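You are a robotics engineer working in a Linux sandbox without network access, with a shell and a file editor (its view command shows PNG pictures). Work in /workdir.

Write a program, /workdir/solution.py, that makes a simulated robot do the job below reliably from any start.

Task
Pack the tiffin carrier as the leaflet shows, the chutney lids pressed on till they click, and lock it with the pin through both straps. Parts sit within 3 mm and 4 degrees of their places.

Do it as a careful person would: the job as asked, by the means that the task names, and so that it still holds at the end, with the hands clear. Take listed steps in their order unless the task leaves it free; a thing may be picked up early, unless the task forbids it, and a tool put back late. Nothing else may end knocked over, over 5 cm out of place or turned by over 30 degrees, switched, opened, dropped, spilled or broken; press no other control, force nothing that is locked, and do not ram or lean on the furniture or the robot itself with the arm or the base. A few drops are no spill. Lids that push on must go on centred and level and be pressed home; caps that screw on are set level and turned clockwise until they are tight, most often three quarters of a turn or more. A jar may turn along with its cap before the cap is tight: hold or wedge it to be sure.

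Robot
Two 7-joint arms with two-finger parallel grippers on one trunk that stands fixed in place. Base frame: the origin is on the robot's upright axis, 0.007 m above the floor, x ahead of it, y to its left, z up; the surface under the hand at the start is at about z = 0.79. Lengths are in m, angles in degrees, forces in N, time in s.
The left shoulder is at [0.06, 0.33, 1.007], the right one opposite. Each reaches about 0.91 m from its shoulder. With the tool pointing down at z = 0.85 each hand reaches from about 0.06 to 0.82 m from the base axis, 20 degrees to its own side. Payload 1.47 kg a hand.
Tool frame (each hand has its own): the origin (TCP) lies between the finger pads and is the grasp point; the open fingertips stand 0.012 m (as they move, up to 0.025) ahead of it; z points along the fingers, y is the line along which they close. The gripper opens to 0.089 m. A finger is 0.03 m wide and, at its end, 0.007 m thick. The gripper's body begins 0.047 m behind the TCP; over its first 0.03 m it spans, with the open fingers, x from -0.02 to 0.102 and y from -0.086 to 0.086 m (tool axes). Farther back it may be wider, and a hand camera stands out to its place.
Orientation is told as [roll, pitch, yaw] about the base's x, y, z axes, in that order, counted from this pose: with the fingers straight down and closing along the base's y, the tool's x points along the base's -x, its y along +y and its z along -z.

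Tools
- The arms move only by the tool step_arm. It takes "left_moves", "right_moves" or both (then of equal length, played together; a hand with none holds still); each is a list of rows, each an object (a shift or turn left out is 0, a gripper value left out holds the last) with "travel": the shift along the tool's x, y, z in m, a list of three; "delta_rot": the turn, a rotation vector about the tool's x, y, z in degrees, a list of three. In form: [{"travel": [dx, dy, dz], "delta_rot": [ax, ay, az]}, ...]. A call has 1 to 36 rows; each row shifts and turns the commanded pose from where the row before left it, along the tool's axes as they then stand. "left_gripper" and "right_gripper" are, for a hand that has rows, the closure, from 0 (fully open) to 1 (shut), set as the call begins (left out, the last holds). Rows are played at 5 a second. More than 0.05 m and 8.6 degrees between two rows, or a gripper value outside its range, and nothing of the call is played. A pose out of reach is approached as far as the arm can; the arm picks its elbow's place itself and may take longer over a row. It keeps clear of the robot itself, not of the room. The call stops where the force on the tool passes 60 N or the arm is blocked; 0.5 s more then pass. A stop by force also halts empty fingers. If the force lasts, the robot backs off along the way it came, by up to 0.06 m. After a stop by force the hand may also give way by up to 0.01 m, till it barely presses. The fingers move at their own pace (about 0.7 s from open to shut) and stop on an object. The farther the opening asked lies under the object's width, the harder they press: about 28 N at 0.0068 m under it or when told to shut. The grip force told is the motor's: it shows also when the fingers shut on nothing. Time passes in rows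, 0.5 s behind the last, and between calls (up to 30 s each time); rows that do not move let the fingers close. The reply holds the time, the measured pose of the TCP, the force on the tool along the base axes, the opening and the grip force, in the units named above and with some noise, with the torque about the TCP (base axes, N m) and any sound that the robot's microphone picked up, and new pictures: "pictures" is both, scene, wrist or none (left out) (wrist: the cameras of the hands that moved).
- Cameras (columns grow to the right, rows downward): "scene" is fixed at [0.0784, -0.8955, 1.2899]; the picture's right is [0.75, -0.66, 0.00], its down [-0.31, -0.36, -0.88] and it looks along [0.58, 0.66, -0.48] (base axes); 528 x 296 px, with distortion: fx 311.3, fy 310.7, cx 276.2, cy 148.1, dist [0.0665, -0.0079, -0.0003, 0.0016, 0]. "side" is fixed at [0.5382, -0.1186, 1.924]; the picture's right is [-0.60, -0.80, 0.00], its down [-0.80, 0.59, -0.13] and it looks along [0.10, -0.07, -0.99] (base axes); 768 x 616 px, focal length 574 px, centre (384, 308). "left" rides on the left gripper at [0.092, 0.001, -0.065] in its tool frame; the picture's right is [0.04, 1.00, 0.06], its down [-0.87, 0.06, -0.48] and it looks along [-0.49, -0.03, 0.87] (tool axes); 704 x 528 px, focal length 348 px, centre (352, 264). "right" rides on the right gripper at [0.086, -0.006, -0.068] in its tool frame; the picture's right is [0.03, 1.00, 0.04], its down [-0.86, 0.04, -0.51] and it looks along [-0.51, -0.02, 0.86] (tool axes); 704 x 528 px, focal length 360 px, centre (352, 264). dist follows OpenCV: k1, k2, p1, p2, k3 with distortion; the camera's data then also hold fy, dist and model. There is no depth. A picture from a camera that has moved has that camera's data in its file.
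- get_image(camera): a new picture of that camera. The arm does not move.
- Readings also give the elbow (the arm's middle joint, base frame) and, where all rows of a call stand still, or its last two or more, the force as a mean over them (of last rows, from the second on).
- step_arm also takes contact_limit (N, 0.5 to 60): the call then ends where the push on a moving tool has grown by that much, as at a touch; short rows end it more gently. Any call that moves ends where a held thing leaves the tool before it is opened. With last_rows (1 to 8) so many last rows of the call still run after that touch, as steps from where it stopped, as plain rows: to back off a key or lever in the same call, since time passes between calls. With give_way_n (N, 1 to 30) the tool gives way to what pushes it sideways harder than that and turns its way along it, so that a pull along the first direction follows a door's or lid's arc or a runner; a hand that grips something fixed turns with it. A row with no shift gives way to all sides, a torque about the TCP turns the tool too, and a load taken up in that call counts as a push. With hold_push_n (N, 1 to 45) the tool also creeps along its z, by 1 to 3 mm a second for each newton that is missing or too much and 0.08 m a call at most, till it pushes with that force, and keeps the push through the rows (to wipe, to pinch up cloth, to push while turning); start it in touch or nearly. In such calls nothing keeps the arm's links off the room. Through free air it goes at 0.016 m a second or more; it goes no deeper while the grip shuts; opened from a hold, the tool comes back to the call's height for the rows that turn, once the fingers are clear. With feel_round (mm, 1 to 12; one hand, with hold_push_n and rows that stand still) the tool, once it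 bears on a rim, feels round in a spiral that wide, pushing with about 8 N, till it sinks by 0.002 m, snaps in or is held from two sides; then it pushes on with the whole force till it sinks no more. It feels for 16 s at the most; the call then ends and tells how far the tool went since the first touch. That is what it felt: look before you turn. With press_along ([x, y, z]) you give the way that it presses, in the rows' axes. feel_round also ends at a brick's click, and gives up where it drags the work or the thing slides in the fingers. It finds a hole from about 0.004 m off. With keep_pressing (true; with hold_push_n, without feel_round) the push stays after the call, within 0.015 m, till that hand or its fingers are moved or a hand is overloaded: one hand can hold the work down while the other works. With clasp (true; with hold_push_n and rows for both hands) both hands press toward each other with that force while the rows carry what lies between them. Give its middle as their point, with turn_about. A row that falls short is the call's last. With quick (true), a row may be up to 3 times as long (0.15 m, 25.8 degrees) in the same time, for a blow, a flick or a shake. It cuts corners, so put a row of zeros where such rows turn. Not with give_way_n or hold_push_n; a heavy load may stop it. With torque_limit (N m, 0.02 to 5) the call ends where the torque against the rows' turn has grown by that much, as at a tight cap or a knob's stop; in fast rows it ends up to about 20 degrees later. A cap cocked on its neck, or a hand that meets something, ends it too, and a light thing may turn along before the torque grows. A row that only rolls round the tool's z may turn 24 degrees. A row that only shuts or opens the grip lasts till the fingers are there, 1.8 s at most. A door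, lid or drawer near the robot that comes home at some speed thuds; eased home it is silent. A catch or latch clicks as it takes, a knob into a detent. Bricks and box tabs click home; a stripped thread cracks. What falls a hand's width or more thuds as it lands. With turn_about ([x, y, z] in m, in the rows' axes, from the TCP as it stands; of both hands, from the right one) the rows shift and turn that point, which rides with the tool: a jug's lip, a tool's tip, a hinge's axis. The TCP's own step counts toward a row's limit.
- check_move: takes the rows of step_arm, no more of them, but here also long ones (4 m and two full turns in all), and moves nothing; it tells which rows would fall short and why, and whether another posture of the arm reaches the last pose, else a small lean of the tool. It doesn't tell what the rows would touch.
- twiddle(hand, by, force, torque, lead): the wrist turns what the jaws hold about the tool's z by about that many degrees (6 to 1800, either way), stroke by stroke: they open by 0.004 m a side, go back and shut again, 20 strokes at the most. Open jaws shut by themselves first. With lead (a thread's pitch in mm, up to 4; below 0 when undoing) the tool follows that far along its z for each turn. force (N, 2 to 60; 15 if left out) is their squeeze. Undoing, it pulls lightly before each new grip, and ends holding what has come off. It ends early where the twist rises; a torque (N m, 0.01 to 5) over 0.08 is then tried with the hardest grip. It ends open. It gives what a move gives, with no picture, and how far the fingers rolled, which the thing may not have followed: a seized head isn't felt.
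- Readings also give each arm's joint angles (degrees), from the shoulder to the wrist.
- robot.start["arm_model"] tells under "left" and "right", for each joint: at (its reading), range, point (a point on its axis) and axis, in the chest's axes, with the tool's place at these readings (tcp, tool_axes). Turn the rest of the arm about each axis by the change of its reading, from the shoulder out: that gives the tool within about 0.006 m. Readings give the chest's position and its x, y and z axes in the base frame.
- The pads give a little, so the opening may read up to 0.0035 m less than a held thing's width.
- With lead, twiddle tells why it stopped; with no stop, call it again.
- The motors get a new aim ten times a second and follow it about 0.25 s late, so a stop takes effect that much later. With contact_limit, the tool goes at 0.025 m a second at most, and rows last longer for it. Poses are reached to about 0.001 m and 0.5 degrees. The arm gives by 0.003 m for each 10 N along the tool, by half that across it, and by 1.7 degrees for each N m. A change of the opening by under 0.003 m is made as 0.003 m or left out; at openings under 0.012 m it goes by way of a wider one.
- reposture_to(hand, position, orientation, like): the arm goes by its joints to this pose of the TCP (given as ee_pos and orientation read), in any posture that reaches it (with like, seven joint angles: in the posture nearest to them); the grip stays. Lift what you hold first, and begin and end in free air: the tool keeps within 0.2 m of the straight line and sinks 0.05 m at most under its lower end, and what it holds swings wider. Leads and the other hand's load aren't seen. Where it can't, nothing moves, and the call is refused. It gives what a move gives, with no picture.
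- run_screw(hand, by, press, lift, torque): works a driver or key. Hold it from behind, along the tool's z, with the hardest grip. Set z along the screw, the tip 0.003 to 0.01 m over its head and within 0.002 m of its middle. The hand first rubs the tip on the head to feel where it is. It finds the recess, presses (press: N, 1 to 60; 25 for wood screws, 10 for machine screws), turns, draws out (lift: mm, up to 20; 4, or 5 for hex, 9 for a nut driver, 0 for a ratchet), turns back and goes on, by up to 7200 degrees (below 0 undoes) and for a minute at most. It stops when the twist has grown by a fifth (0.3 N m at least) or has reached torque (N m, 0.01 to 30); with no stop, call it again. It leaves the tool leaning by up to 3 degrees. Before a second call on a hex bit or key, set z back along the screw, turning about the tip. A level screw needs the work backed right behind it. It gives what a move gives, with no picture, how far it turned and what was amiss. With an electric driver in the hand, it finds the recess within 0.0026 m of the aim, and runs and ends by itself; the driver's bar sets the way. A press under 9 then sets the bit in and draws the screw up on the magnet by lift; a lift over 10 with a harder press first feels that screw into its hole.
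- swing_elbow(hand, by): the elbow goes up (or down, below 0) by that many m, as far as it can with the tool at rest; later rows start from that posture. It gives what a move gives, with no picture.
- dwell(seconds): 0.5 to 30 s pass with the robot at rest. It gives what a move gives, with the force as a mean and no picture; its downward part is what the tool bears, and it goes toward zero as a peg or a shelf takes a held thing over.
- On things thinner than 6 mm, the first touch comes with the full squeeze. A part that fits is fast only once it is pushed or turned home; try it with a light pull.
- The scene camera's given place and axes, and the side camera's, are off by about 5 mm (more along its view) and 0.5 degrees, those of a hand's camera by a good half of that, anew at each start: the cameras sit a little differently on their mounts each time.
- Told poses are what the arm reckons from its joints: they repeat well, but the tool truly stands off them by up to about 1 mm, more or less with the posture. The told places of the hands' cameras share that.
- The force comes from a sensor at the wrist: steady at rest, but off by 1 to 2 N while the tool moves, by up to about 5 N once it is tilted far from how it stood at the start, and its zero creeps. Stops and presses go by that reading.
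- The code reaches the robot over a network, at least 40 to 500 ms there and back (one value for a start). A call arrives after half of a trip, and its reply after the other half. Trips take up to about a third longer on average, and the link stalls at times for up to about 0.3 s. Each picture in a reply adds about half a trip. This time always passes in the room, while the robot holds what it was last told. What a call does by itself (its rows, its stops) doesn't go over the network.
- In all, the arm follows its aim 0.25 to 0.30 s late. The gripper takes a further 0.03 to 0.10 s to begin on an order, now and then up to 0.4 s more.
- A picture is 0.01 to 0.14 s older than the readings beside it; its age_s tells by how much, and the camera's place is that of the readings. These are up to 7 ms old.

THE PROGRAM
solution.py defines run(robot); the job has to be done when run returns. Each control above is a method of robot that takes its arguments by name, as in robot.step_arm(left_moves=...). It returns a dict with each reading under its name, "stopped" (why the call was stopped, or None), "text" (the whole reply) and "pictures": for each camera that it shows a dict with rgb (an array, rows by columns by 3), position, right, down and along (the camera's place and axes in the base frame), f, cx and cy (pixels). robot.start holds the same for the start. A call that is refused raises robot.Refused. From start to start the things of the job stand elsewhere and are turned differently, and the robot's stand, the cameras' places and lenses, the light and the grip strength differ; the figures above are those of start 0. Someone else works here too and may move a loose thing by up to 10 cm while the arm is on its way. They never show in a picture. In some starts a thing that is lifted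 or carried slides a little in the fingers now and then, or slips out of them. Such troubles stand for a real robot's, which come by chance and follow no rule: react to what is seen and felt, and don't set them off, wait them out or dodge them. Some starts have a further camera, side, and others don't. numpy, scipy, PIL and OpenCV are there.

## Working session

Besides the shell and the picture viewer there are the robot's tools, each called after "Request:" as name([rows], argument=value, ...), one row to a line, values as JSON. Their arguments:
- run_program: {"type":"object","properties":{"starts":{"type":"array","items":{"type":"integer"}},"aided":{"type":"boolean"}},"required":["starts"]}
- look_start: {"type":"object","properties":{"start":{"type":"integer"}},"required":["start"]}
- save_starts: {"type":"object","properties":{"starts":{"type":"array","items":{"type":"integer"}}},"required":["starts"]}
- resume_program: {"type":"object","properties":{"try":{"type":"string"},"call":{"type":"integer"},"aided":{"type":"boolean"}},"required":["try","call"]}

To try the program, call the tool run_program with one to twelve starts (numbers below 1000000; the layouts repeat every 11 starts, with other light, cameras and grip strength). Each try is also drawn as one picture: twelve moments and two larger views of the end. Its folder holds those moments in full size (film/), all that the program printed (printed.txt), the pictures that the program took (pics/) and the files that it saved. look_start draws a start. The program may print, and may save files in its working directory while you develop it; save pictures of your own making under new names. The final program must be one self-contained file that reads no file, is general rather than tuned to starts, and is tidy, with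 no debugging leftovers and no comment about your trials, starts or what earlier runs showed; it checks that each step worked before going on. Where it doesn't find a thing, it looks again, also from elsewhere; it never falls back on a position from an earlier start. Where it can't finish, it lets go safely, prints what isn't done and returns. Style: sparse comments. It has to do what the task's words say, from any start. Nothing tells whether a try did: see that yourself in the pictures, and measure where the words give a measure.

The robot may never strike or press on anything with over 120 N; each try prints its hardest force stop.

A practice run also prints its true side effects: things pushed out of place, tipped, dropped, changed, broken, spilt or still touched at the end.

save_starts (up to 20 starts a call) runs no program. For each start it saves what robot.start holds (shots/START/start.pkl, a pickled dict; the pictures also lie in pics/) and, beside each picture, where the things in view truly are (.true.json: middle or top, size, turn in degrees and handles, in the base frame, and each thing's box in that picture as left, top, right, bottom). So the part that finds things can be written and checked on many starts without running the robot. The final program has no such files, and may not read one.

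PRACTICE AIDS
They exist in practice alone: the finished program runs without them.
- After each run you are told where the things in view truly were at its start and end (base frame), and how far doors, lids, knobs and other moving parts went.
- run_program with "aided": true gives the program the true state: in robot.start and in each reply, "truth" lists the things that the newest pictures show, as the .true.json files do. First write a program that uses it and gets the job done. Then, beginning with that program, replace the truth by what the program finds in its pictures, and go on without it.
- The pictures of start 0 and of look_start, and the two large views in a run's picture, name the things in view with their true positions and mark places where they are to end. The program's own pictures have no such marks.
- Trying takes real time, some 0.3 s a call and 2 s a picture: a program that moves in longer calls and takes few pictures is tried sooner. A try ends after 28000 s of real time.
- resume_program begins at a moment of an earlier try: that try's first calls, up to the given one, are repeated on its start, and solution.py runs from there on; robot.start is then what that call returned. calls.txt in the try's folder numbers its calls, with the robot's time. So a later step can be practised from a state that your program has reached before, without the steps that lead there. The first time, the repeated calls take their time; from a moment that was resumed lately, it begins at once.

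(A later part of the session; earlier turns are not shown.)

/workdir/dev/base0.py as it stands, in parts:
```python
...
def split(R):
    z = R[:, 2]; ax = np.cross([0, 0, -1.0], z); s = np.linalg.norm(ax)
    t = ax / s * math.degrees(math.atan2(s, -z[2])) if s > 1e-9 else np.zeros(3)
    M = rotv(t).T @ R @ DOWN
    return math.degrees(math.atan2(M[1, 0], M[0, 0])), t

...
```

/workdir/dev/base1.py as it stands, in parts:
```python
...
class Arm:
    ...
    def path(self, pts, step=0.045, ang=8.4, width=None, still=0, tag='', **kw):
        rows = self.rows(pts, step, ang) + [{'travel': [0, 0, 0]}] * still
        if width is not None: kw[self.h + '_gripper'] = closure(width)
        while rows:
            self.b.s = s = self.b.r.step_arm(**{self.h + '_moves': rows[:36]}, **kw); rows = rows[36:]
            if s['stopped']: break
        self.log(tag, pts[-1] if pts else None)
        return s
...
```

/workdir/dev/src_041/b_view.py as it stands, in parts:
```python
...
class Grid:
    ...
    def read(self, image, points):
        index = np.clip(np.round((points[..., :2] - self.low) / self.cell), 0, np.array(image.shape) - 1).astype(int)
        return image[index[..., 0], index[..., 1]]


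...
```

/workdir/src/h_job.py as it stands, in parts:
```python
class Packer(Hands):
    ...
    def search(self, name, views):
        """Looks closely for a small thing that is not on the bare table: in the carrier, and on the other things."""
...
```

Request:
run_program(starts=[44,45,46,47,48,49,50,51,52,53,54], aided=true)

```text
start 44: the program ran to its end; ended at 1082 s after 404 calls; force stops 0; side effects: none; picture: runs/049_start44/film.png
truly, at the start (base frame, m): tiffin frame middle [0.745, -0.217, 0.861], turned -119.0 degrees; tiffin tin middle [0.858, -0.017, 0.819], turned 169.0 degrees; tiffin tin middle [0.539, -0.267, 0.819], turned 173.0 degrees; idli middle [0.719, 0.178, 0.807], turned -27.0 degrees; idli middle [0.656, 0.229, 0.807], turned 150.0 degrees; idli middle [0.652, 0.135, 0.807], turned -97.0 degrees; mint chutney pot middle [0.585, -0.477, 0.805], turned 160.0 degrees; tomato chutney pot middle [0.541, -0.573, 0.805], turned -157.0 degrees; tiffin lid middle [0.568, -0.071, 0.82], turned -87.0 degrees; locking pin middle [0.699, -0.501, 0.797], turned -118.0 degrees; chutney pot lid middle [0.469, -0.426, 0.797], turned 149.0 degrees; chutney pot lid middle [0.433, -0.568, 0.797], turned 149.0 degrees; steel idli dish middle [0.69, 0.183, 0.802], turned 175.0 degrees; washing-up liquid middle [0.604, -0.716, 0.911], turned 122.0 degrees
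truly, at the end (base frame, m): tiffin frame middle [0.601, 0.0, 0.861], turned -90.0 degrees; tiffin tin middle [0.601, -0.001, 0.825], turned 167.0 degrees; tiffin tin middle [0.601, -0.001, 0.877], turned -57.0 degrees; idli middle [0.583, 0.03, 0.813], turned 109.0 degrees; idli middle [0.637, 0.0, 0.813], turned 25.0 degrees; idli middle [0.582, -0.032, 0.813], turned -91.0 degrees; mint chutney pot middle [0.567, 0.0, 0.868], turned 160.0 degrees; tomato chutney pot middle [0.635, 0.0, 0.868], turned -146.0 degrees; tiffin lid middle [0.602, 0.0, 0.931], turned -89.0 degrees; locking pin middle [0.599, -0.01, 0.914], turned -90.0 degrees; chutney pot lid middle [0.635, 0.0, 0.881], turned 149.0 degrees; chutney pot lid middle [0.567, 0.0, 0.881], turned 149.0 degrees
The carrier is packed and locked.

start 45: the program ran to its end; ended at 771 s after 358 calls; force stops 0; side effects: none; picture: runs/049_start45/film.png
truly, at the start (base frame, m): tiffin frame middle [0.718, -0.253, 0.763], turned -99.0 degrees; tiffin tin middle [0.583, -0.081, 0.73], turned -175.0 degrees; tiffin tin middle [0.576, -0.277, 0.73], turned -156.0 degrees; idli middle [0.753, 0.147, 0.721], turned 19.0 degrees; idli middle [0.676, 0.145, 0.721], turned -106.0 degrees; idli middle [0.704, 0.089, 0.721], turned 9.0 degrees; mint chutney pot middle [0.56, -0.548, 0.72], turned 138.0 degrees; tomato chutney pot middle [0.583, -0.438, 0.72], turned 146.0 degrees; tiffin lid middle [0.762, -0.034, 0.731], turned -87.0 degrees; locking pin middle [0.673, -0.476, 0.713], turned -105.0 degrees; chutney pot lid middle [0.526, -0.411, 0.713], turned 167.0 degrees; chutney pot lid middle [0.494, -0.481, 0.713], turned 163.0 degrees
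truly, at the end (base frame, m): tiffin frame middle [0.61, 0.0, 0.763], turned -89.0 degrees; tiffin tin middle [0.609, 0.0, 0.775], turned -123.0 degrees; tiffin tin middle [0.61, 0.0, 0.735], turned -56.0 degrees; idli middle [0.597, -0.023, 0.726], turned -115.0 degrees; idli middle [0.596, 0.025, 0.726], turned -136.0 degrees; idli middle [0.639, 0.0, 0.726], turned 116.0 degrees; mint chutney pot middle [0.582, -0.001, 0.768], turned -162.0 degrees; tomato chutney pot middle [0.635, 0.002, 0.768], turned 176.0 degrees; tiffin lid middle [0.609, 0.001, 0.816], turned -90.0 degrees; locking pin middle [0.61, -0.009, 0.803], turned -89.0 degrees; chutney pot lid middle [0.635, 0.002, 0.778], turned 128.0 degrees; chutney pot lid middle [0.582, -0.001, 0.778], turned 164.0 degrees
The carrier is packed and locked.

start 46: the program ran to its end; ended at 1073 s after 435 calls; force stops 0; side effects: none; picture: runs/049_start46/film.png
truly, at the start (base frame, m): tiffin frame middle [0.733, 0.103, 0.753], turned -94.0 degrees; tiffin tin middle [0.679, 0.257, 0.719], turned -177.0 degrees; tiffin tin middle [0.591, 0.018, 0.719], turned -178.0 degrees; idli middle [0.59, 0.466, 0.71], turned 164.0 degrees; idli middle [0.522, 0.495, 0.71], turned 107.0 degrees; idli middle [0.542, 0.437, 0.71], turned 75.0 degrees; mint chutney pot middle [0.721, -0.067, 0.709], turned -162.0 degrees; tomato chutney pot middle [0.704, -0.192, 0.709], turned -152.0 degrees; tiffin lid middle [0.55, 0.173, 0.72], turned -38.0 degrees; locking pin middle [0.811, -0.101, 0.702], turned -96.0 degrees; chutney pot lid middle [0.637, -0.116, 0.702], turned 174.0 degrees; chutney pot lid middle [0.634, -0.214, 0.702], turned -148.0 degrees; steel idli dish middle [0.564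, 0.47, 0.706], turned 177.0 degrees; washing-up liquid middle [0.451, 0.629, 0.803], turned -46.0 degrees
truly, at the end (base frame, m): tiffin frame middle [0.601, 0.0, 0.752], turned -90.0 degrees; tiffin tin middle [0.601, 0.0, 0.724], turned 92.0 degrees; tiffin tin middle [0.601, 0.0, 0.764], turned -139.0 degrees; idli middle [0.587, 0.024, 0.715], turned -67.0 degrees; idli middle [0.587, -0.024, 0.715], turned -164.0 degrees; idli middle [0.629, -0.001, 0.715], turned -171.0 degrees; mint chutney pot middle [0.573, 0.0, 0.758], turned 8.0 degrees; tomato chutney pot middle [0.628, -0.001, 0.758], turned -171.0 degrees; tiffin lid middle [0.601, 0.0, 0.807], turned -90.0 degrees; locking pin middle [0.601, -0.008, 0.794], turned -90.0 degrees; chutney pot lid middle [0.628, -0.001, 0.768], turned 13.0 degrees; chutney pot lid middle [0.573, 0.0, 0.768], turned -148.0 degrees
Snag: the frame is not where it was
The carrier is packed and locked.

start 47: the program ran to its end; ended at 1082 s after 489 calls; force stops 0; side effects: none; picture: runs/049_start47/film.png
truly, at the start (base frame, m): tiffin frame middle [0.71, -0.216, 0.847], turned -95.0 degrees; tiffin tin middle [0.563, -0.045, 0.807], turned 160.0 degrees; tiffin tin middle [0.75, -0.053, 0.807], turned 155.0 degrees; idli middle [0.686, 0.21, 0.797], turned 124.0 degrees; idli middle [0.625, 0.262, 0.797], turned -81.0 degrees; idli middle [0.622, 0.19, 0.797], turned 80.0 degrees; mint chutney pot middle [0.595, -0.439, 0.795], turned 145.0 degrees; tomato chutney pot middle [0.551, -0.563, 0.795], turned -160.0 degrees; tiffin lid middle [0.516, -0.23, 0.808], turned -67.0 degrees; locking pin middle [0.708, -0.471, 0.787], turned -145.0 degrees; chutney pot lid middle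 [0.484, -0.359, 0.787], turned -161.0 degrees; chutney pot lid middle [0.463, -0.476, 0.787], turned 139.0 degrees; steel idli dish middle [0.649, 0.211, 0.792], turned 172.0 degrees
truly, at the end (base frame, m): tiffin frame middle [0.591, 0.001, 0.847], turned -89.0 degrees; tiffin tin middle [0.591, 0.002, 0.861], turned 159.0 degrees; tiffin tin middle [0.59, 0.002, 0.813], turned 166.0 degrees; idli middle [0.575, 0.03, 0.802], turned -138.0 degrees; idli middle [0.623, 0.002, 0.802], turned 165.0 degrees; idli middle [0.574, -0.027, 0.802], turned -74.0 degrees; mint chutney pot middle [0.558, 0.002, 0.853], turned -154.0 degrees; tomato chutney pot middle [0.622, 0.002, 0.853], turned -176.0 degrees; tiffin lid middle [0.59, 0.001, 0.911], turned -90.0 degrees; locking pin middle [0.59, -0.01, 0.896], turned -89.0 degrees; chutney pot lid middle [0.622, 0.002, 0.865], turned 142.0 degrees; chutney pot lid middle [0.558, 0.002, 0.865], turned 136.0 degrees
Snag: the frame slipped in the fingers
Snag: the pot is not where it was
The carrier is packed and locked.

start 48: the program ran to its end; ended at 857 s after 355 calls; force stops 0; side effects: none; picture: runs/049_start48/film.png
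truly, at the start (base frame, m): tiffin frame middle [0.753, -0.176, 0.769], turned -128.0 degrees; tiffin tin middle [0.592, -0.011, 0.733], turned 169.0 degrees; tiffin tin middle [0.575, -0.238, 0.733], turned -175.0 degrees; idli middle [0.773, 0.207, 0.723], turned 17.0 degrees; idli middle [0.684, 0.241, 0.723], turned 97.0 degrees; idli middle [0.705, 0.183, 0.723], turned -104.0 degrees; mint chutney pot middle [0.61, -0.404, 0.722], turned 178.0 degrees; tomato chutney pot middle [0.627, -0.473, 0.722], turned 167.0 degrees; tiffin lid middle [0.76, 0.014, 0.734], turned -72.0 degrees; locking pin middle [0.725, -0.43, 0.714], turned -58.0 degrees; chutney pot lid middle [0.477, -0.396, 0.714], turned 169.0 degrees; chutney pot lid middle [0.527, -0.483, 0.714], turned 166.0 degrees; steel idli dish middle [0.723, 0.214, 0.719], turned -166.0 degrees; cream cleaner middle [0.485, -0.674, 0.813], turned 62.0 degrees
truly, at the end (base frame, m): tiffin frame middle [0.591, 0.001, 0.769], turned -89.0 degrees; tiffin tin middle [0.59, 0.001, 0.782], turned 139.0 degrees; tiffin tin middle [0.591, 0.001, 0.738], turned -115.0 degrees; idli middle [0.577, -0.025, 0.728], turned -97.0 degrees; idli middle [0.575, 0.028, 0.728], turned 83.0 degrees; idli middle [0.621, 0.002, 0.728], turned -23.0 degrees; mint chutney pot middle [0.56, 0.001, 0.775], turned 170.0 degrees; tomato chutney pot middle [0.619, 0.002, 0.775], turned -112.0 degrees; tiffin lid middle [0.591, 0.001, 0.828], turned -90.0 degrees; locking pin middle [0.592, -0.009, 0.813], turned -89.0 degrees; chutney pot lid middle [0.619, 0.002, 0.786], turned -130.0 degrees; chutney pot lid middle [0.56, 0.001, 0.786], turned 166.0 degrees
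The carrier is packed and locked.

start 49: the program ran to its end; ended at 947 s after 444 calls; force stops 0; side effects: none; picture: runs/049_start49/film.png
truly, at the start (base frame, m): tiffin frame middle [0.741, -0.159, 0.762], turned -117.0 degrees; tiffin tin middle [0.612, 0.008, 0.729], turned 159.0 degrees; tiffin tin middle [0.604, -0.183, 0.729], turned -160.0 degrees; idli middle [0.756, 0.255, 0.72], turned 164.0 degrees; idli middle [0.69, 0.275, 0.72], turned 163.0 degrees; idli middle [0.683, 0.215, 0.72], turned 13.0 degrees; mint chutney pot middle [0.663, -0.266, 0.718], turned -179.0 degrees; tomato chutney pot middle [0.637, -0.416, 0.718], turned 178.0 degrees; tiffin lid middle [0.82, 0.052, 0.729], turned -102.0 degrees; locking pin middle [0.789, -0.339, 0.711], turned -124.0 degrees; chutney pot lid middle [0.609, -0.311, 0.711], turned 144.0 degrees; chutney pot lid middle [0.552, -0.423, 0.711], turned 157.0 degrees; steel idli dish middle [0.711, 0.241, 0.716], turned -179.0 degrees
truly, at the end (base frame, m): tiffin frame middle [0.611, 0.0, 0.762], turned -89.0 degrees; tiffin tin middle [0.61, 0.0, 0.774], turned 131.0 degrees; tiffin tin middle [0.611, 0.0, 0.733], turned -20.0 degrees; idli middle [0.597, -0.025, 0.724], turned 30.0 degrees; idli middle [0.596, 0.024, 0.724], turned 161.0 degrees; idli middle [0.638, 0.0, 0.724], turned 135.0 degrees; mint chutney pot middle [0.583, 0.0, 0.767], turned 142.0 degrees; tomato chutney pot middle [0.637, 0.001, 0.767], turned 168.0 degrees; tiffin lid middle [0.609, 0.0, 0.816], turned -89.0 degrees; locking pin middle [0.611, -0.01, 0.803], turned -89.0 degrees; chutney pot lid middle [0.637, 0.001, 0.777], turned 144.0 degrees; chutney pot lid middle [0.583,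 0.0, 0.777], turned -168.0 degrees
Snag: the idli slipped in the fingers
Snag: the cap slipped in the fingers
The carrier is packed and locked.

start 50: the program ran to its end; ended at 870 s after 402 calls; force stops 0; side effects: none; picture: runs/049_start50/film.png
truly, at the start (base frame, m): tiffin frame middle [0.755, -0.191, 0.753], turned -112.0 degrees; tiffin tin middle [0.596, 0.001, 0.72], turned 178.0 degrees; tiffin tin middle [0.57, -0.218, 0.72], turned -179.0 degrees; idli middle [0.692, 0.197, 0.711], turned 54.0 degrees; idli middle [0.643, 0.234, 0.711], turned 10.0 degrees; idli middle [0.612, 0.185, 0.711], turned 51.0 degrees; mint chutney pot middle [0.592, -0.476, 0.71], turned 156.0 degrees; tomato chutney pot middle [0.609, -0.349, 0.71], turned -174.0 degrees; tiffin lid middle [0.758, 0.026, 0.721], turned -88.0 degrees; locking pin middle [0.746, -0.346, 0.703], turned -117.0 degrees; chutney pot lid middle [0.504, -0.377, 0.703], turned 165.0 degrees; chutney pot lid middle [0.5, -0.483, 0.703], turned 150.0 degrees; steel idli dish middle [0.652, 0.2, 0.707], turned 160.0 degrees
truly, at the end (base frame, m): tiffin frame middle [0.591, 0.0, 0.753], turned -90.0 degrees; tiffin tin middle [0.591, 0.001, 0.765], turned 170.0 degrees; tiffin tin middle [0.592, 0.0, 0.725], turned -169.0 degrees; idli middle [0.577, 0.024, 0.716], turned 174.0 degrees; idli middle [0.578, -0.024, 0.716], turned -35.0 degrees; idli middle [0.619, 0.0, 0.716], turned -159.0 degrees; mint chutney pot middle [0.564, 0.001, 0.758], turned 157.0 degrees; tomato chutney pot middle [0.618, 0.001, 0.758], turned -174.0 degrees; tiffin lid middle [0.591, 0.001, 0.806], turned -91.0 degrees; locking pin middle [0.592, -0.008, 0.793], turned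 -90.0 degrees; chutney pot lid middle [0.618, 0.001, 0.768], turned 164.0 degrees; chutney pot lid middle [0.564, 0.001, 0.768], turned 149.0 degrees
Snag: the tin is not where it was
The carrier is packed and locked.

start 51: the program ran to its end; ended at 890 s after 388 calls; force stops 0; side effects: none; picture: runs/049_start51/film.png
truly, at the start (base frame, m): tiffin frame middle [0.767, -0.07, 0.815], turned -79.0 degrees; tiffin tin middle [0.74, 0.128, 0.78], turned -171.0 degrees; tiffin tin middle [0.604, -0.125, 0.78], turned -162.0 degrees; idli middle [0.683, 0.372, 0.771], turned 49.0 degrees; idli middle [0.64, 0.415, 0.771], turned -89.0 degrees; idli middle [0.62, 0.35, 0.771], turned 86.0 degrees; mint chutney pot middle [0.647, -0.303, 0.769], turned 175.0 degrees; tomato chutney pot middle [0.636, -0.237, 0.769], turned -175.0 degrees; tiffin lid middle [0.559, 0.03, 0.781], turned -95.0 degrees; locking pin middle [0.728, -0.267, 0.762], turned -62.0 degrees; chutney pot lid middle [0.536, -0.251, 0.762], turned -169.0 degrees; chutney pot lid middle [0.646, -0.368, 0.762], turned 149.0 degrees; steel idli dish middle [0.645, 0.368, 0.767], turned 163.0 degrees
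truly, at the end (base frame, m): tiffin frame middle [0.57, 0.02, 0.815], turned -90.0 degrees; tiffin tin middle [0.57, 0.021, 0.828], turned -151.0 degrees; tiffin tin middle [0.571, 0.02, 0.785], turned -172.0 degrees; idli middle [0.555, 0.046, 0.776], turned 174.0 degrees; idli middle [0.555, -0.006, 0.776], turned 55.0 degrees; idli middle [0.6, 0.02, 0.776], turned -138.0 degrees; mint chutney pot middle [0.542, 0.021, 0.821], turned 115.0 degrees; tomato chutney pot middle [0.598, 0.022, 0.821], turned -125.0 degrees; tiffin lid middle [0.571, 0.021, 0.872], turned -90.0 degrees; locking pin middle [0.572, 0.01, 0.858], turned -90.0 degrees; chutney pot lid middle [0.598, 0.022, 0.831], turned -169.0 degrees; chutney pot lid middle [0.542, 0.021, 0.831], turned 149.0 degrees
The carrier is packed and locked.

start 52: the program ran to its end; ended at 974 s after 411 calls; force stops 0; side effects: none; picture: runs/049_start52/film.png
truly, at the start (base frame, m): tiffin frame middle [0.778, -0.014, 0.864], turned -102.0 degrees; tiffin tin middle [0.574, 0.039, 0.823], turned 174.0 degrees; tiffin tin middle [0.593, -0.124, 0.823], turned -160.0 degrees; idli middle [0.617, 0.376, 0.812], turned 39.0 degrees; idli middle [0.556, 0.449, 0.812], turned -40.0 degrees; idli middle [0.541, 0.373, 0.812], turned 152.0 degrees; mint chutney pot middle [0.649, -0.372, 0.811], turned -175.0 degrees; tomato chutney pot middle [0.659, -0.26, 0.811], turned -178.0 degrees; tiffin lid middle [0.736, 0.177, 0.824], turned -56.0 degrees; locking pin middle [0.775, -0.273, 0.802], turned -126.0 degrees; chutney pot lid middle [0.541, -0.259, 0.803], turned 164.0 degrees; chutney pot lid middle [0.554, -0.4, 0.803], turned -164.0 degrees
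truly, at the end (base frame, m): tiffin frame middle [0.55, 0.04, 0.864], turned -90.0 degrees; tiffin tin middle [0.55, 0.041, 0.878], turned 156.0 degrees; tiffin tin middle [0.55, 0.041, 0.829], turned -169.0 degrees; idli middle [0.532, 0.069, 0.818], turned 179.0 degrees; idli middle [0.583, 0.04, 0.818], turned -140.0 degrees; idli middle [0.533, 0.012, 0.818], turned -14.0 degrees; mint chutney pot middle [0.517, 0.041, 0.87], turned 175.0 degrees; tomato chutney pot middle [0.582, 0.041, 0.87], turned 152.0 degrees; tiffin lid middle [0.55, 0.04, 0.929], turned -90.0 degrees; locking pin middle [0.549, 0.03, 0.914], turned -90.0 degrees; chutney pot lid middle [0.582, 0.041, 0.883], turned 165.0 degrees; chutney pot lid middle [0.517, 0.041, 0.883], turned -165.0 degrees
Snag: the frame is not where it was
The carrier is packed and locked.

start 53: the program ran to its end; ended at 763 s after 356 calls; force stops 0; side effects: none; picture: runs/049_start53/film.png
truly, at the start (base frame, m): tiffin frame middle [0.751, -0.21, 0.774], turned -88.0 degrees; tiffin tin middle [0.573, -0.045, 0.738], turned 165.0 degrees; tiffin tin middle [0.555, -0.228, 0.738], turned 153.0 degrees; idli middle [0.795, 0.188, 0.728], turned -155.0 degrees; idli middle [0.735, 0.226, 0.728], turned 47.0 degrees; idli middle [0.737, 0.135, 0.728], turned -96.0 degrees; mint chutney pot middle [0.576, -0.515, 0.727], turned 178.0 degrees; tomato chutney pot middle [0.493, -0.339, 0.727], turned 149.0 degrees; tiffin lid middle [0.774, -0.037, 0.739], turned -84.0 degrees; locking pin middle [0.713, -0.412, 0.719], turned -101.0 degrees; chutney pot lid middle [0.593, -0.394, 0.72], turned -149.0 degrees; chutney pot lid middle [0.495, -0.47, 0.72], turned 129.0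 degrees; steel tumbler middle [0.588, 0.165, 0.761], turned -79.0 degrees; washing-up liquid middle [0.413, -0.685, 0.821], turned -56.0 degrees; steel idli dish middle [0.75, 0.176, 0.724], turned 170.0 degrees
truly, at the end (base frame, m): tiffin frame middle [0.58, -0.059, 0.774], turned -91.0 degrees; tiffin tin middle [0.58, -0.059, 0.787], turned 154.0 degrees; tiffin tin middle [0.58, -0.059, 0.743], turned -157.0 degrees; idli middle [0.564, -0.086, 0.733], turned 60.0 degrees; idli middle [0.564, -0.032, 0.733], turned 71.0 degrees; idli middle [0.612, -0.06, 0.733], turned 14.0 degrees; mint chutney pot middle [0.551, -0.059, 0.78], turned -173.0 degrees; tomato chutney pot middle [0.608, -0.059, 0.78], turned 138.0 degrees; tiffin lid middle [0.58, -0.059, 0.833], turned -91.0 degrees; locking pin middle [0.58, -0.069, 0.818], turned -91.0 degrees; chutney pot lid middle [0.608, -0.059, 0.791], turned -150.0 degrees; chutney pot lid middle [0.551, -0.059, 0.791], turned 128.0 degrees
The carrier is packed and locked.

start 54: the program ran to its end; ended at 956 s after 372 calls; force stops 0; side effects: none; picture: runs/049_start54/film.png
truly, at the start (base frame, m): tiffin frame middle [0.734, -0.198, 0.753], turned -102.0 degrees; tiffin tin middle [0.578, -0.077, 0.716], turned 156.0 degrees; tiffin tin middle [0.571, -0.25, 0.716], turned -173.0 degrees; idli middle [0.716, 0.253, 0.706], turned -74.0 degrees; idli middle [0.656, 0.265, 0.706], turned -41.0 degrees; idli middle [0.64, 0.199, 0.706], turned -3.0 degrees; mint chutney pot middle [0.641, -0.371, 0.704], turned 148.0 degrees; tomato chutney pot middle [0.616, -0.472, 0.704], turned 158.0 degrees; tiffin lid middle [0.746, -0.004, 0.717], turned -60.0 degrees; locking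 pin middle [0.727, -0.406, 0.697], turned -73.0 degrees; chutney pot lid middle [0.514, -0.345, 0.697], turned 151.0 degrees; chutney pot lid middle [0.494, -0.445, 0.697], turned 150.0 degrees; steel idli dish middle [0.677, 0.226, 0.702], turned 179.0 degrees
truly, at the end (base frame, m): tiffin frame middle [0.591, 0.0, 0.753], turned -90.0 degrees; tiffin tin middle [0.59, -0.001, 0.767], turned 125.0 degrees; tiffin tin middle [0.591, -0.001, 0.721], turned -43.0 degrees; idli middle [0.575, -0.028, 0.711], turned 131.0 degrees; idli middle [0.575, 0.028, 0.711], turned -51.0 degrees; idli middle [0.623, -0.001, 0.711], turned 136.0 degrees; mint chutney pot middle [0.561, 0.0, 0.759], turned 126.0 degrees; tomato chutney pot middle [0.622, -0.001, 0.759], turned 148.0 degrees; tiffin lid middle [0.591, 0.0, 0.814], turned -91.0 degrees; locking pin middle [0.592, -0.011, 0.799], turned -90.0 degrees; chutney pot lid middle [0.622, -0.001, 0.771], turned 102.0 degrees; chutney pot lid middle [0.561, 0.0, 0.771], turned 149.0 degrees
The carrier is packed and locked.
```

```bash
cd /workdir && python dev/check.py 049 && for r in runs/049_*; do echo $r $(grep -c "pick .* idli" $r/log.txt) $(grep -c "pick .* tin" $r/log.txt) $(grep "pick .* idli" $r/log.txt | grep -o "tilt[0-9]*" | tr '\n' ' '); done
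```

```text
049_44 tin 1.0 1.0 idli 1.5/0.5 0.3/1.0 1.0/1.0 pot 0.4/1.1 0.4/1.1 cap 10.0 10.0 lid 1.0 1° z108.7 pin 2.1T3! [-0.6 -2.  -0.2]
049_45 tin 0.0 1.0 idli 1.4/1.4 1.2/1.2 1.3/1.3 pot 2.0/1.6 1.8/0.9 cap 10.1 10.1 lid 1.4 -1° z108.9 pin 0.9T5! [ 0.9 -0.2 -0.1]
049_46 tin 0.0 0.0 idli 0.7/0.7 0.7/0.7 1.1/1.1 pot 1.0/1.0 1.1/1.1 cap 9.8 9.8 lid 0.0 0° z108.3 pin 0.3T5! [-0.3 -0.  -0.3]
049_47 tin 1.4 1.0 idli 1.4/2.5! 1.7/0.9 1.6/0.6 pot 1.0/1.0 1.9/1.3 cap 10.0 10.0 lid 1.0 -1° z108.9 pin 1.6T5! [ 1.1 -1.2  0.7]
049_48 tin 0.0 1.0 idli 1.2/1.2 0.8/0.8 0.8/0.8 pot 1.1/0.5 2.1/1.1 cap 10.1 10.1 lid 0.0 -1° z108.8 pin 1.3T32! [ 1.   0.8 -0.8]
049_49 tin 0.0 1.0 idli 0.5/0.5 0.5/0.5 1.3/1.3 pot 0.9/0.6 1.4/0.6 cap 9.9 9.9 lid 2.0 0° z109.1 pin 1.7T5! [ 1.7 -0.2  0.5]
049_50 tin 1.0 1.0 idli 0.1/1.1 0.9/0.1 0.2/0.8 pot 1.2/0.7 1.2/0.7 cap 10.1 10.1 lid 1.0 -1° z108.9 pin 1.0T4! [-0.1  1.  -0.1]
049_51 tin 1.0 1.0 idli 0.3/1.1 0.3/1.1 0.3/0.7 pot 2.0/1.0 1.0/0.2 cap 9.4 9.4 lid 1.4 0° z108.2 pin 2.4T13! [ 1.3  2.  -0.8]
049_52 tin 1.0 1.0 idli 1.1/1.9 1.3/1.7 1.8/0.8 pot 1.1/0.5 1.1/0.5 cap 10.6 10.6 lid 0.0 0° z108.4 pin 1.0T4! [-0.1 -1.   0.5]
049_53 tin 0.0 0.0 idli 0.8/0.8 1.2/1.2 1.5/1.5 pot 1.1/1.1 0.5/0.5 cap 10.1 10.1 lid 0.0 0° z108.8 pin 1.0T5! [ 1.   0.2 -0.8]
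049_54 tin 1.0 1.4 idli 0.5/0.5 0.5/1.5 1.0/0.3 pot 1.4/2.0 0.0/1.4 cap 10.6 10.6 lid 0.0 -1° z108.6 pin 2.0T5! [ 1.7  1.  -0.5]
runs/049_start44 3 3 tilt7 tilt4 tilt4
runs/049_start45 3 3 tilt4 tilt14 tilt18
runs/049_start46 4 3 tilt4 tilt7 tilt10 tilt14
runs/049_start47 3 3 tilt4 tilt10 tilt0
runs/049_start48 3 3 tilt7 tilt14 tilt10
runs/049_start49 4 3 tilt7 tilt10 tilt10 tilt14
runs/049_start50 3 5 tilt7 tilt14 tilt10
runs/049_start51 5 2 tilt4 tilt7 tilt14 tilt14 tilt14
runs/049_start52 3 3 tilt4 tilt4 tilt0
runs/049_start53 3 3 tilt4 tilt14 tilt14
runs/049_start54 3 3 tilt4 tilt14 tilt10
```

```bash
cd /workdir && python - <<'EOF'
import glob,re
for r in sorted(glob.glob('runs/049_*')):
    L=open(r+'/log.txt').read().split('\n')
    on=False
    for i,l in enumerate(L):
        if l.startswith('===== '): on='idlis' in l
        if on and ('TOUCH' in l or 'SNAG' in l or 'left the tool' in l): print(r[-7:],l[:200])
EOF
```

```text
start45   [111] t293 l n3 [0.6343 0.0004 0.7435] err [ 0.1 -0.3  2. ] 0.4 F [0.  0.3 0.3] M [-0.02  0.02  0.  ] w 42.7/4.0 q7 -1,72,57,65,-55,72,-128 2.5 TOUCH 
start45   [130] t346 l n3 [0.6014 0.0183 0.7445] err [ 0.1 -0.7  1.7] 0.2 F [0.  0.4 0.8] M [-0.05  0.02  0.01] w 42.3/4.9 q7 11,65,38,62,-39,78,-1 2.5 TOUCH 
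start45   [147] t390 l n2 [ 0.6005 -0.0186  0.7492] err [ 0.6 -0.3  2.6] 0.2 F [0.2 0.2 0.6] M [-0.03  0.01  0.  ] w 41.6/3.0 q7 -8,69,57,76,-40,61,-78 2.5 TOUCH 
start45   [150] t393 l n1 [ 0.6006 -0.0185  0.7493] err [ 0.7 -0.2  4.7] 0.2 F [0.  0.6 0.2] M [-0.08 -0.02  0.02] w 41.6/3.1 q7 -8,69,57,76,-40,61,-78 2.5 TOUCH 
start46   [133] t368 l n3 [0.6245 0.     0.7304] err [ 0.3 -0.   1.2] 0.4 F [ 0.6 -0.1  0.3] M [-0.03  0.06  0.  ] w 43.1/3.4 q7 2,67,47,70,-46,65,-130 2.5 TOUCH 
start46   [146] t414 l n3 [ 0.6215 -0.0002  0.7314] err [ 0.2 -0.1  0.8] 0.2 F [0.4 0.  0. ] M [-0.03  0.01  0.  ] w 43.1/3.0 q7 17,60,21,66,-16,63,37 2.5 TOUCH 
start46   [166] t470 l n3 [0.589  0.0215 0.7318] err [-0.1  0.   1.6] 0.2 F [ 0.3 -0.2  0.2] M [0.03 0.03 0.  ] w 43.7/3.2 q7 38,53,-9,77,2,60,151 2.5 TOUCH 
start47   [148] t372 l n3 [ 0.578  -0.0184  0.8148] err [ 0.3 -0.4  1.5] 0.2 F [0.  0.8 0.9] M [-0.14  0.05  0.01] w 51.7/4.6 q7 -3,52,50,86,-39,61,-60 2.5 TOUCH 
start47   [167] t430 l n3 [0.5756 0.0289 0.8172] err [0.5 0.2 2. ] 0.2 F [0.  0.8 0.7] M [-0.1   0.04  0.02] w 51.7/3.6 q7 21,42,15,81,-16,68,161 2.5 TOUCH 
start47   [186] t483 l n3 [0.6181 0.0019 0.8141] err [ 0.6 -0.9  1.1] 0.2 F [0.  0.6 0.8] M [-0.09  0.06  0.01] w 52.1/3.2 q7 9,48,31,78,-26,60,45 2.5 TOUCH 
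start48   [109] t306 l n3 [0.6144 0.0018 0.7436] err [ 0.3 -0.4  0.9] 0.3 F [0.3 0.  0.4] M [0.   0.04 0.02] w 46.9/3.1 q7 29,55,1,71,3,60,29 2.5 TOUCH 
start48   [128] t362 l n3 [0.5826 0.0202 0.745 ] err [0.2 0.  1.3] 0.3 F [0.3 0.3 0.7] M [-0.04  0.07  0.02] w 46.9/3.1 q7 29,53,5,73,-9,68,-13 2.5 TOUCH 
start48   [147] t414 l n3 [ 0.5798 -0.0201  0.7445] err [ 0.5 -0.5  1.3] 0.1 F [ 0.2 -0.3  0.5] M [ 0.05  0.06 -0.01] w 46.9/6.3 q7 14,49,22,88,-8,46,-85 2.5 TOUCH 
start49   [109] t282 l n3 [0.6315 0.0011 0.7434] err [-0.   0.   2.8] 0.2 F [0.3 0.1 0.4] M [-0.01  0.01 -0.03] w 42.8/4.2 q7 32,60,-6,62,10,65,25 2.5 TOUCH 
start49 < SNAG fetch the idli slipped in the fingers
start49 < SNAG pack the idli slipped in the fingers
start49 < SNAG pack_idlis the idli slipped in the fingers
start50   [112] t294 l n3 [ 0.612  -0.0009  0.7315] err [0.7 0.  1.3] 0.2 F [-0.2  0.3  0.6] M [-0.04 -0.02  0.  ] w 42.7/3.2 q7 34,56,-6,70,9,60,24 2.5 TOUCH 
start50   [151] t399 l n3 [ 0.5789 -0.022   0.7332] err [ 0.3 -0.3  1.2] 0.3 F [-0.7  0.1  0.5] M [ 0.01 -0.08  0.01] w 42.7/4.8 q7 25,48,8,87,7,45,-95 2.5 TOUCH 
start51   [111] t284 l n3 [0.5951 0.0206 0.7909] err [-0.1 -0.6  1.7] 0.3 F [-0.7  0.4  1. ] M [-0.06 -0.1   0.01] w 45.2/4.7 q7 -5,55,50,82,-42,66,-128 2.5 TOUCH 
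start51   [124] t329 l n3 [0.5936 0.0212 0.7909] err [ 0.4 -0.4  0.4] 0.0 F [-0.5  0.6  1.1] M [-0.08 -0.11  0.02] w 45.2/3.1 q7 13,47,22,80,-14,62,37 2.5 TOUCH 
start51   [144] t383 l n3 [0.558  0.0426 0.7925] err [ 0.  -0.1  1.2] 0.3 F [-0.6 -0.3  0.6] M [ 0.03 -0.1  -0.03] w 45.2/7.9 q7 40,42,-10,85,-0,66,152 2.5 TOUCH 
start52   [136] t381 l n3 [0.537  0.0203 0.8311] err [ 0.6 -0.2  0.7] 0.3 F [ 0.1 -0.6  1.2] M [ 0.09  0.02 -0.03] w 52.2/2.8 q7 -11,40,51,102,-32,55,-63 2.5 TOUCH 
start52   [175] t500 l n3 [0.577  0.0402 0.8297] err [ 0.1 -0.4  0.8] 0.2 F [ 0.4 -0.3  1.3] M [ 0.05  0.07 -0.01] w 52.5/3.2 q7 9,34,24,96,-17,54,40 2.5 TOUCH 
start53   [111] t283 l n3 [ 0.6055 -0.06    0.7485] err [-0.2 -0.3  1. ] 0.2 F [-0.3 -0.4  0.7] M [ 0.02 -0.01  0.  ] w 47.1/3.5 q7 6,74,59,61,-56,75,-124 2.5 TOUCH 
start53   [130] t335 l n3 [ 0.5714 -0.0404  0.7503] err [-0.5 -0.2  0.7] 0.2 F [-0.4  0.1  0.2] M [ 0.01 -0.03 -0.02] w 46.7/5.1 q7 16,68,43,58,-42,82,3 2.5 TOUCH 
start53   [150] t387 l n3 [ 0.5677 -0.0814  0.751 ] err [0.5 0.2 1.2] 0.4 F [-0.3  0.1  0.6] M [ 0.   -0.02  0.01] w 46.7/3.4 q7 11,59,35,75,-19,55,93 2.5 TOUCH 
```

```bash
cd /workdir && python - <<'EOF'
import glob,re,collections,os
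import numpy as np
by=collections.defaultdict(list)
for r in sorted(glob.glob('runs/0[2-4]*')):
    if not os.path.exists(r+'/log.txt'): continue
    L=open(r+'/log.txt').read().split('\n')
    on=False; sq=[]; picks=0; touch=0; done=False
    for i,l in enumerate(L):
        if l.startswith('===== '):
            if on and 'upper' in l: done=True
            on='idlis' in l
        if on:
            m=re.search(r' w ([\d.]+)/([\d.]+)',l)
            if m and 38<float(m[1])<60: sq.append(float(m[2]))
            picks+=l.startswith('> pick') and 'idli' in l
            touch+='TOUCH' in l
    if done and sq: by[r[5:8]].append((max(sq),picks,touch))
for k,v in by.items():
    v=np.array(v); print(k,len(v),'max squeeze',np.sort(v[:,0])[::-1][:8],'picks',v[:,1].mean().round(2),'touch',v[:,2].mean().round(2))
EOF
sed -n '/\[138\]/,/\[150\]/p' runs/049_start51/log.txt | cut -c1-220
```

```text
020 12 max squeeze [20.6 11.8  7.6  6.2  6.1  6.   5.6  5.4] picks 4.0 touch 1.67
022 12 max squeeze [9.9 9.6 6.9 6.4 6.  5.9 5.4 5. ] picks 3.5 touch 1.5
029 12 max squeeze [9.5 8.4 6.4 6.2 6.1 5.3 5.3 5.3] picks 4.0 touch 2.25
036 6 max squeeze [6.1 4.8 4.5 4.5 4.1 3.9] picks 3.67 touch 1.17
039 6 max squeeze [5.5 5.2 5.  4.5 3.7 3.7] picks 3.83 touch 1.67
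043 3 max squeeze [5.1 4.1 3.8] picks 3.67 touch 0.67
049 11 max squeeze [7.9 6.8 6.6 5.6 5.4 5.3 5.2 4.7] picks 3.27 touch 2.18
  [138] look v038 left
    load idli [0.98, 0.98, 0.85, 0.78] moved(tool) [ 0.5  0.1 -0.3] [-0. -0.  0.] TRUTH d [-0.3  0.8  0.9] tilt 0.1/0 v038
    fit tin solid 0.86 moved [ 0.3 -0.2  0. ] [0. 0. 0.] TRUTH d [0.5 0.8 0. ] tilt 0.0/0 v038
    fit tin solid 0.86 moved [-0.7  0.3  0. ] [0. 0. 0.] TRUTH d [0.5 0.8 0. ] tilt 0.0/0 v038
  [139] t376 l n9 [0.5579 0.0431 0.8509] err [0.1 0.2 0.5] 0.2 F [-0.4 -0.1  0.7] M [-0.02 -0.09 -0.01] w 45.2/7.0 q7 40,37,-10,83,-1,73,151   
  [140] look v039 left
    load idli [0.93, 0.93, 0.93, 0.77] moved(tool) [ 0.3 -0.  -0.2] [-0. -0.  0.] TRUTH d [-0.5  1.2  0.9] tilt 0.2/0 v039
  [141] t378 l n1 [0.5575 0.0429 0.8493] err [-0.5  0.2 -1. ] 0.4 F [-1.  -0.7  0.1] M [ 0.09 -0.13 -0.03] w 45.2/7.0 q7 40,38,-10,83,-1,73,152   
< fetch (left )
  [142] t380 l n2 [0.5577 0.0425 0.7962] err [-0.3 -0.2  0.2] 0.4 F [-0.2  0.   0.9] M [-0.02 -0.05  0.  ] w 45.2/7.6 q7 40,42,-10,85,-1,67,152 2.5  
  [143] t381 l n1 [0.5578 0.0427 0.796 ] err [-0.2 -0.  -0. ] 0.4 F [-0.1  0.   0.9] M [-0.02 -0.04  0.  ] w 45.2/7.2 q7 40,42,-10,85,-0,66,152   
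  [144] t383 l n3 [0.558  0.0426 0.7925] err [ 0.  -0.1  1.2] 0.3 F [-0.6 -0.3  0.6] M [ 0.03 -0.1  -0.03] w 45.2/7.9 q7 40,42,-10,85,-0,66,152 2.5 TOUCH 
< lower 0.0007
  [145] t384 l n0 [0.558  0.0427 0.7925]  F [-0.4 -0.2  0.6] M [ 0.02 -0.07 -0.02] w 50.7/0.0 q7 40,42,-10,85,-0,66,152   
  [146] t385 l n4 [0.5578 0.043  0.8378] err [-0.2  0.3  0.3] 0.0 F [0.  0.  0.2] M [0.01 0.   0.  ] w 50.7/0.1 q7 40,38,-10,84,-0,71,152   
> note_level [146]
> in_place [146] idli  1.6500
  [147] t388 l n8 [ 0.5749 -0.0231  0.9478] err [-0.1 -0.3  0.1] 0.2 F [-0.3 -0.3  1. ] M [-0.02 -0.06 -0.01] w 50.7/0.0 q7 41,50,-9,45,1,98,154   
  [148] look v040 left
    down v040 [0.84, 0.84] play [ 0.4 -0.6] top d [0.3 0.8 0. ] tilt 0.0/0 frame 0.92 d [-0.1  1.4  0.3] yaw -90.3 -90.0 eye [-15. -22. 254.]
    sight idli True [1.0, 1.0] moved [ 0.7 -1.4  0. ] TRUTH d [ 0.1  0.5 -0.3] tilt 0.0/0 v040
< in_place True
> pack [148] idli [ 24.2487 -14.       8.1   ]
> fetch [148] (idli)  0.0585
> pick [148] idli (left tilt14 ([0.6402 0.4158 0.7605] )) 0.0120
  [149] t411 l n15 [0.6422 0.4116 0.8682] err [ 1.6 -0.1  0.1] 0.3 F [-0.3 -0.2  0.4] M [ 0.01 -0.12 -0.03] w 53.7/0.1 q7 12,30,-18,96,-6,56,94   
  [150] look v041 left
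```

```bash
cd /workdir && sed -n '/\[128\]/,/\[138\]/p' runs/049_start51/log.txt | cut -c1-220; python - <<'EOF'
import glob,re,collections,os
import numpy as np
rows=[]
for r in sorted(glob.glob('/workdir/runs/0[2-4]*')):
    if not os.path.exists(r+'/log.txt') or r.split('/')[-1]<'029': continue
    L=open(r+'/log.txt').read().split('\n')
    for i,l in enumerate(L):
        if l.startswith('> pick') and 'idli' in l:
            seq=[]
            for m in L[i+1:i+70]:
                x=re.search(r' n(\d+) .* w ([\d.]+)/([\d.]+)',m)
                if x: seq.append((int(x[1]),float(x[2]),float(x[3])))
                if m.startswith('< lower') or 'SNAG' in m: break
            g=[k for k,s in enumerate(seq) if s[0]==0]
            if g: rows.append((r.split('/')[-1],re.search('tilt(\d+)',l)[1],seq[g[0]-1][1],[s[1:] for s in seq[g[0]:] if s[0]==0],[s[2] for s in seq[g[0]:] if s[0]]))
for r in rows:
    if r[4] and max(r[4])>5.5 or len(r[3])>1: print(r)
print(len(rows), np.percentile([r[3][-1][1] for r in rows],[0,10,50,90,100]))
EOF
```

```text
  [128] look v035 left
    down v035 [0.84, 0.84] play [ 0.2 -0.6] top d [0.2 1.  0. ] tilt 0.0/0 frame 0.88 d [-0.1  1.6  0.3] yaw -90.1 -90.0 eye [-12.  -9. 255.]
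    sight idli True [1.0, 1.0, 0.46] moved [0.4 0.2 0. ] TRUTH d [ 0.2  0.3 -0.3] tilt 0.0/0 v035
< in_place True
> pack [128] idli [-24.2487 -14.       8.1   ]
> fetch [128] (idli idli)  0.0585
> pick [128] idli (left tilt14 ([0.6835 0.3728 0.7605] )) 0.0120
  [129] t355 l n14 [0.6782 0.3736 0.8689] err [-1.2  0.4  0.8] 0.2 F [-0.5  0.1 -0.1] M [-0.04 -0.15 -0.02] w 53.7/0.0 q7 -14,26,10,104,-4,37,-7   
  [130] look v036 left
    fit idli on leaf 0.92 moved [ 0.1 -0.2  0. ] [0. 0. 0.] TRUTH d [ 0.5  0.6 -0. ] tilt 0.0/0 v036
    fit idli on leaf 0.92 moved [0.6 0.3 0. ] [0. 0. 0.] TRUTH d [ 0.5  0.6 -0. ] tilt 0.0/0 v036
  [131] t358 l n6 [0.6797 0.3731 0.8192] err [0.2 0.2 0.2] 0.2 F [-0.8  0.2  0.3] M [ 0.   -0.13  0.  ] w 53.7/0.2 q7 -13,31,9,105,-5,31,-7   
  [132] look v037 left
    fit idli on leaf 0.83 moved [-0.4 -0.2  0. ] [0. 0. 0.] TRUTH d [ 0.2  0.4 -0. ] tilt 0.0/0 v037
  [133] t361 l n1 [0.6792 0.3731 0.7877] err [-0.3  0.2 -0.4] 0.3 F [-1.  -0.1  0.2] M [ 0.   -0.15  0.  ] w 53.7/0.1 q7 -13,34,9,106,-5,26,-6 3  
  [134] t362 l n0 [0.6793 0.3728 0.7879]  F [-0.8 -0.   0.4] M [ 0.   -0.13  0.  ] w 45.2/7.4 q7 -13,34,9,106,-5,26,-6   
  [135] t363 l n1 [0.6796 0.373  0.7995] err [ 0.2  0.1 -0.4] 0.1 F [-0.8  0.2  0.2] M [-0.03 -0.14 -0.01] w 45.2/7.4 q7 -13,33,9,106,-5,28,-7   
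< pick left
> note_level [135]
  [137] t372 l n39 [ 0.576  -0.0234  0.9314] err [-0.8  0.7 -0. ] 0.1 F [-0.2 -0.2  0.9] M [ 0.02 -0.05 -0.01] w 45.2/7.5 q7 40,49,-8,49,0,95,154   
  [138] look v038 left
('029_start80', '4', 56.9, [(51.6, 5.7)], [5.5, 6.0, 6.1])
('029_start80', '7', 59.5, [(51.6, 8.4)], [8.1, 5.7, 5.6, 5.7, 5.8, 5.4, 6.1])
('029_start80', '0', 59.5, [(51.6, 5.3)], [5.5, 5.6, 5.1, 5.3, 5.2, 5.5, 5.7])
('029_start80', '0', 56.4, [(51.6, 6.2)], [6.0, 5.4, 6.1])
('029_start82', '10', 51.7, [(43.2, 6.0)], [5.3, 5.0, 5.6, 5.4, 5.9, 5.4, 5.7])
('029_start82', '14', 50.8, [(43.2, 6.0)], [5.8, 6.2, 5.8, 6.0, 5.6, 6.1, 6.1])
('029_start83', '7', 50.8, [(42.2, 5.8)], [6.1, 6.4, 5.6, 5.7, 5.3, 5.5, 6.3])
('029_start83', '10', 50.5, [(41.9, 5.4)], [5.7, 4.3, 4.5, 4.0, 4.6, 4.6, 4.5])
('029_start86', '14', 55.0, [(46.4, 5.9)], [6.0, 4.9, 5.3, 5.8, 5.1, 6.1, 5.6])
('029_start86', '14', 51.8, [(46.4, 5.1)], [5.2, 5.5, 5.7])
('029_start89', '7', 50.7, [(44.5, 0.3), (45.9, 0.1), (42.3, 4.4)], [4.5, 3.8, 3.9, 4.2, 4.4, 4.3, 4.1])
('036_start206', '7', 60.8, [(52.1, 6.0)], [6.1, 5.4, 5.4, 5.5, 5.6, 5.6, 5.2])
('039_start312', '14', 55.2, [(46.5, 1.9), (49.9, 0.1), (45.9, 3.1)], [3.7, 0.0])
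('039_start312', '14', 55.2, [(45.9, 1.9), (49.9, 0.0), (45.6, 3.2)], [3.1, 2.5, 2.8, 3.0, 3.2, 3.0, 3.4])
('049_start48', '10', 54.4, [(46.9, 6.8)], [6.3, 6.6, 6.3, 5.5, 5.8, 6.0, 6.3])
('049_start50', '10', 49.9, [(42.7, 5.1)], [5.1, 5.6, 5.4, 5.1, 5.1, 5.4, 4.8])
('049_start51', '14', 53.7, [(45.2, 7.4)], [7.4, 7.5, 7.0, 7.0, 7.6, 7.2, 7.9])
('049_start51', '14', 50.7, [(45.2, 5.3)], [5.8, 5.6, 6.0])
('049_start54', '10', 56.1, [(48.7, 6.1)], [6.6, 5.7, 6.0, 5.9, 5.7, 5.6, 5.4])
152 [ 2.   2.8  3.7  5.4 18.2]<stdin>:15: SyntaxWarning: invalid escape sequence '\d'
```

```bash
cd /workdir && python - <<'EOF'
import glob,re,collections,os
import numpy as np
rows=[]
for r in sorted(glob.glob('/workdir/runs/0*')):
    if not os.path.exists(r+'/log.txt'): continue
    L=open(r+'/log.txt').read().split('\n')
    for i,l in enumerate(L):
        if l.startswith('> pick') and 'idli' in l:
            seq=[]
            for m in L[i+1:i+70]:
                x=re.search(r' n(\d+) .* w ([\d.]+)/([\d.]+)',m)
                if x: seq.append((int(x[1]),float(x[2]),float(x[3])))
                if m.startswith('< lower') or 'SNAG' in m: break
            g=[k for k,s in enumerate(seq) if s[0]==0]
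            if g: rows.append((r.split('/')[-1],l[:30],seq[g[0]-1][1],[s[1:] for s in seq[g[0]:] if s[0]==0],[s[2] for s in seq[g[0]:] if s[0]]))
for r in rows:
    if max(r[4]+[s[1] for s in r[3]])>6.9: print(r)
EOF
ls runs/049_start51 | head -20; cat runs/049_start51/printed.txt; sed -n 134,136p runs/049_start51/calls.txt
```

```text
('014_start0', '> pick [128] idli (left tilt4 ', 63.7, [(55.1, 9.8)], [3.4, 3.7, 4.0, 3.6, 3.8, 3.5, 3.9])
('014_start4', '> pick [144] idli (left tilt7 ', 54.4, [(46.2, 10.0)], [5.6, 5.8, 6.1, 5.7])
('017_start29', '> pick [124] idli (left tilt7 ', 52.8, [(44.8, 10.5)], [3.7, 3.6, 3.6, 3.8, 3.8, 3.5, 3.3])
('018_start43', '> pick [136] idli (left tilt10', 56.8, [(48.4, 7.8)], [7.8, 7.9, 7.6, 7.3, 7.7, 6.9, 7.0])
('018_start43', '> pick [156] idli (left tilt10', 53.6, [(48.4, 7.7)], [8.0, 7.2, 7.6])
('020_start57', '> pick [145] idli (left tilt14', 51.5, [(41.6, 11.8)], [0.1, 0.1])
('020_start63', '> pick [95] idli (left tilt7 (', 61.2, [(52.3, 7.6)], [0.3])
('020_start63', '> pick [128] idli (left tilt7 ', 61.2, [(50.7, 0.1), (53.8, 0.0), (51.5, 7.1)], [6.5, 6.3, 6.6, 6.3, 5.8, 6.6, 6.1])
('020_start66', '> pick [131] idli (left tilt18', 61.2, [(52.4, 20.6)], [1.9])
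('022_start77', '> pick [153] idli (left tilt7 ', 64.0, [(55.1, 9.9)], [3.5, 4.5, 4.7, 5.0, 4.4, 4.8, 4.7])
('022_start78', '> pick [134] idli (right tilt1', 47.9, [(41.6, 9.6)], [4.9, 4.8, 4.8, 4.7])
('029_start80', '> pick [135] idli (left tilt7 ', 59.5, [(51.6, 8.4)], [8.1, 5.7, 5.6, 5.7, 5.8, 5.4, 6.1])
('029_start87', '> pick [96] idli (left tilt7 (', 56.8, [(48.0, 9.5)], [4.2, 3.9, 4.2, 4.3, 4.4, 4.5, 4.6])
('032_start103', '> pick [219] idli (left tilt10', 55.7, [(45.2, 18.2)], [0.1])
('049_start51', '> pick [128] idli (left tilt14', 53.7, [(45.2, 7.4)], [7.4, 7.5, 7.0, 7.0, 7.6, 7.2, 7.9])
calls.txt
film
film.png
fits.pkl
log.txt
pics
printed.txt
solution.py
state168.pkl
state213.pkl
state233.pkl
state252.pkl
state281.pkl
state310.pkl
state343.pkl
state70.pkl
state95.pkl
v000.pkl
v001.pkl
v002.pkl
The carrier is packed and locked.
134 362.0 s step_arm
135 362.9 s step_arm
136 370.8 s step_arm
```

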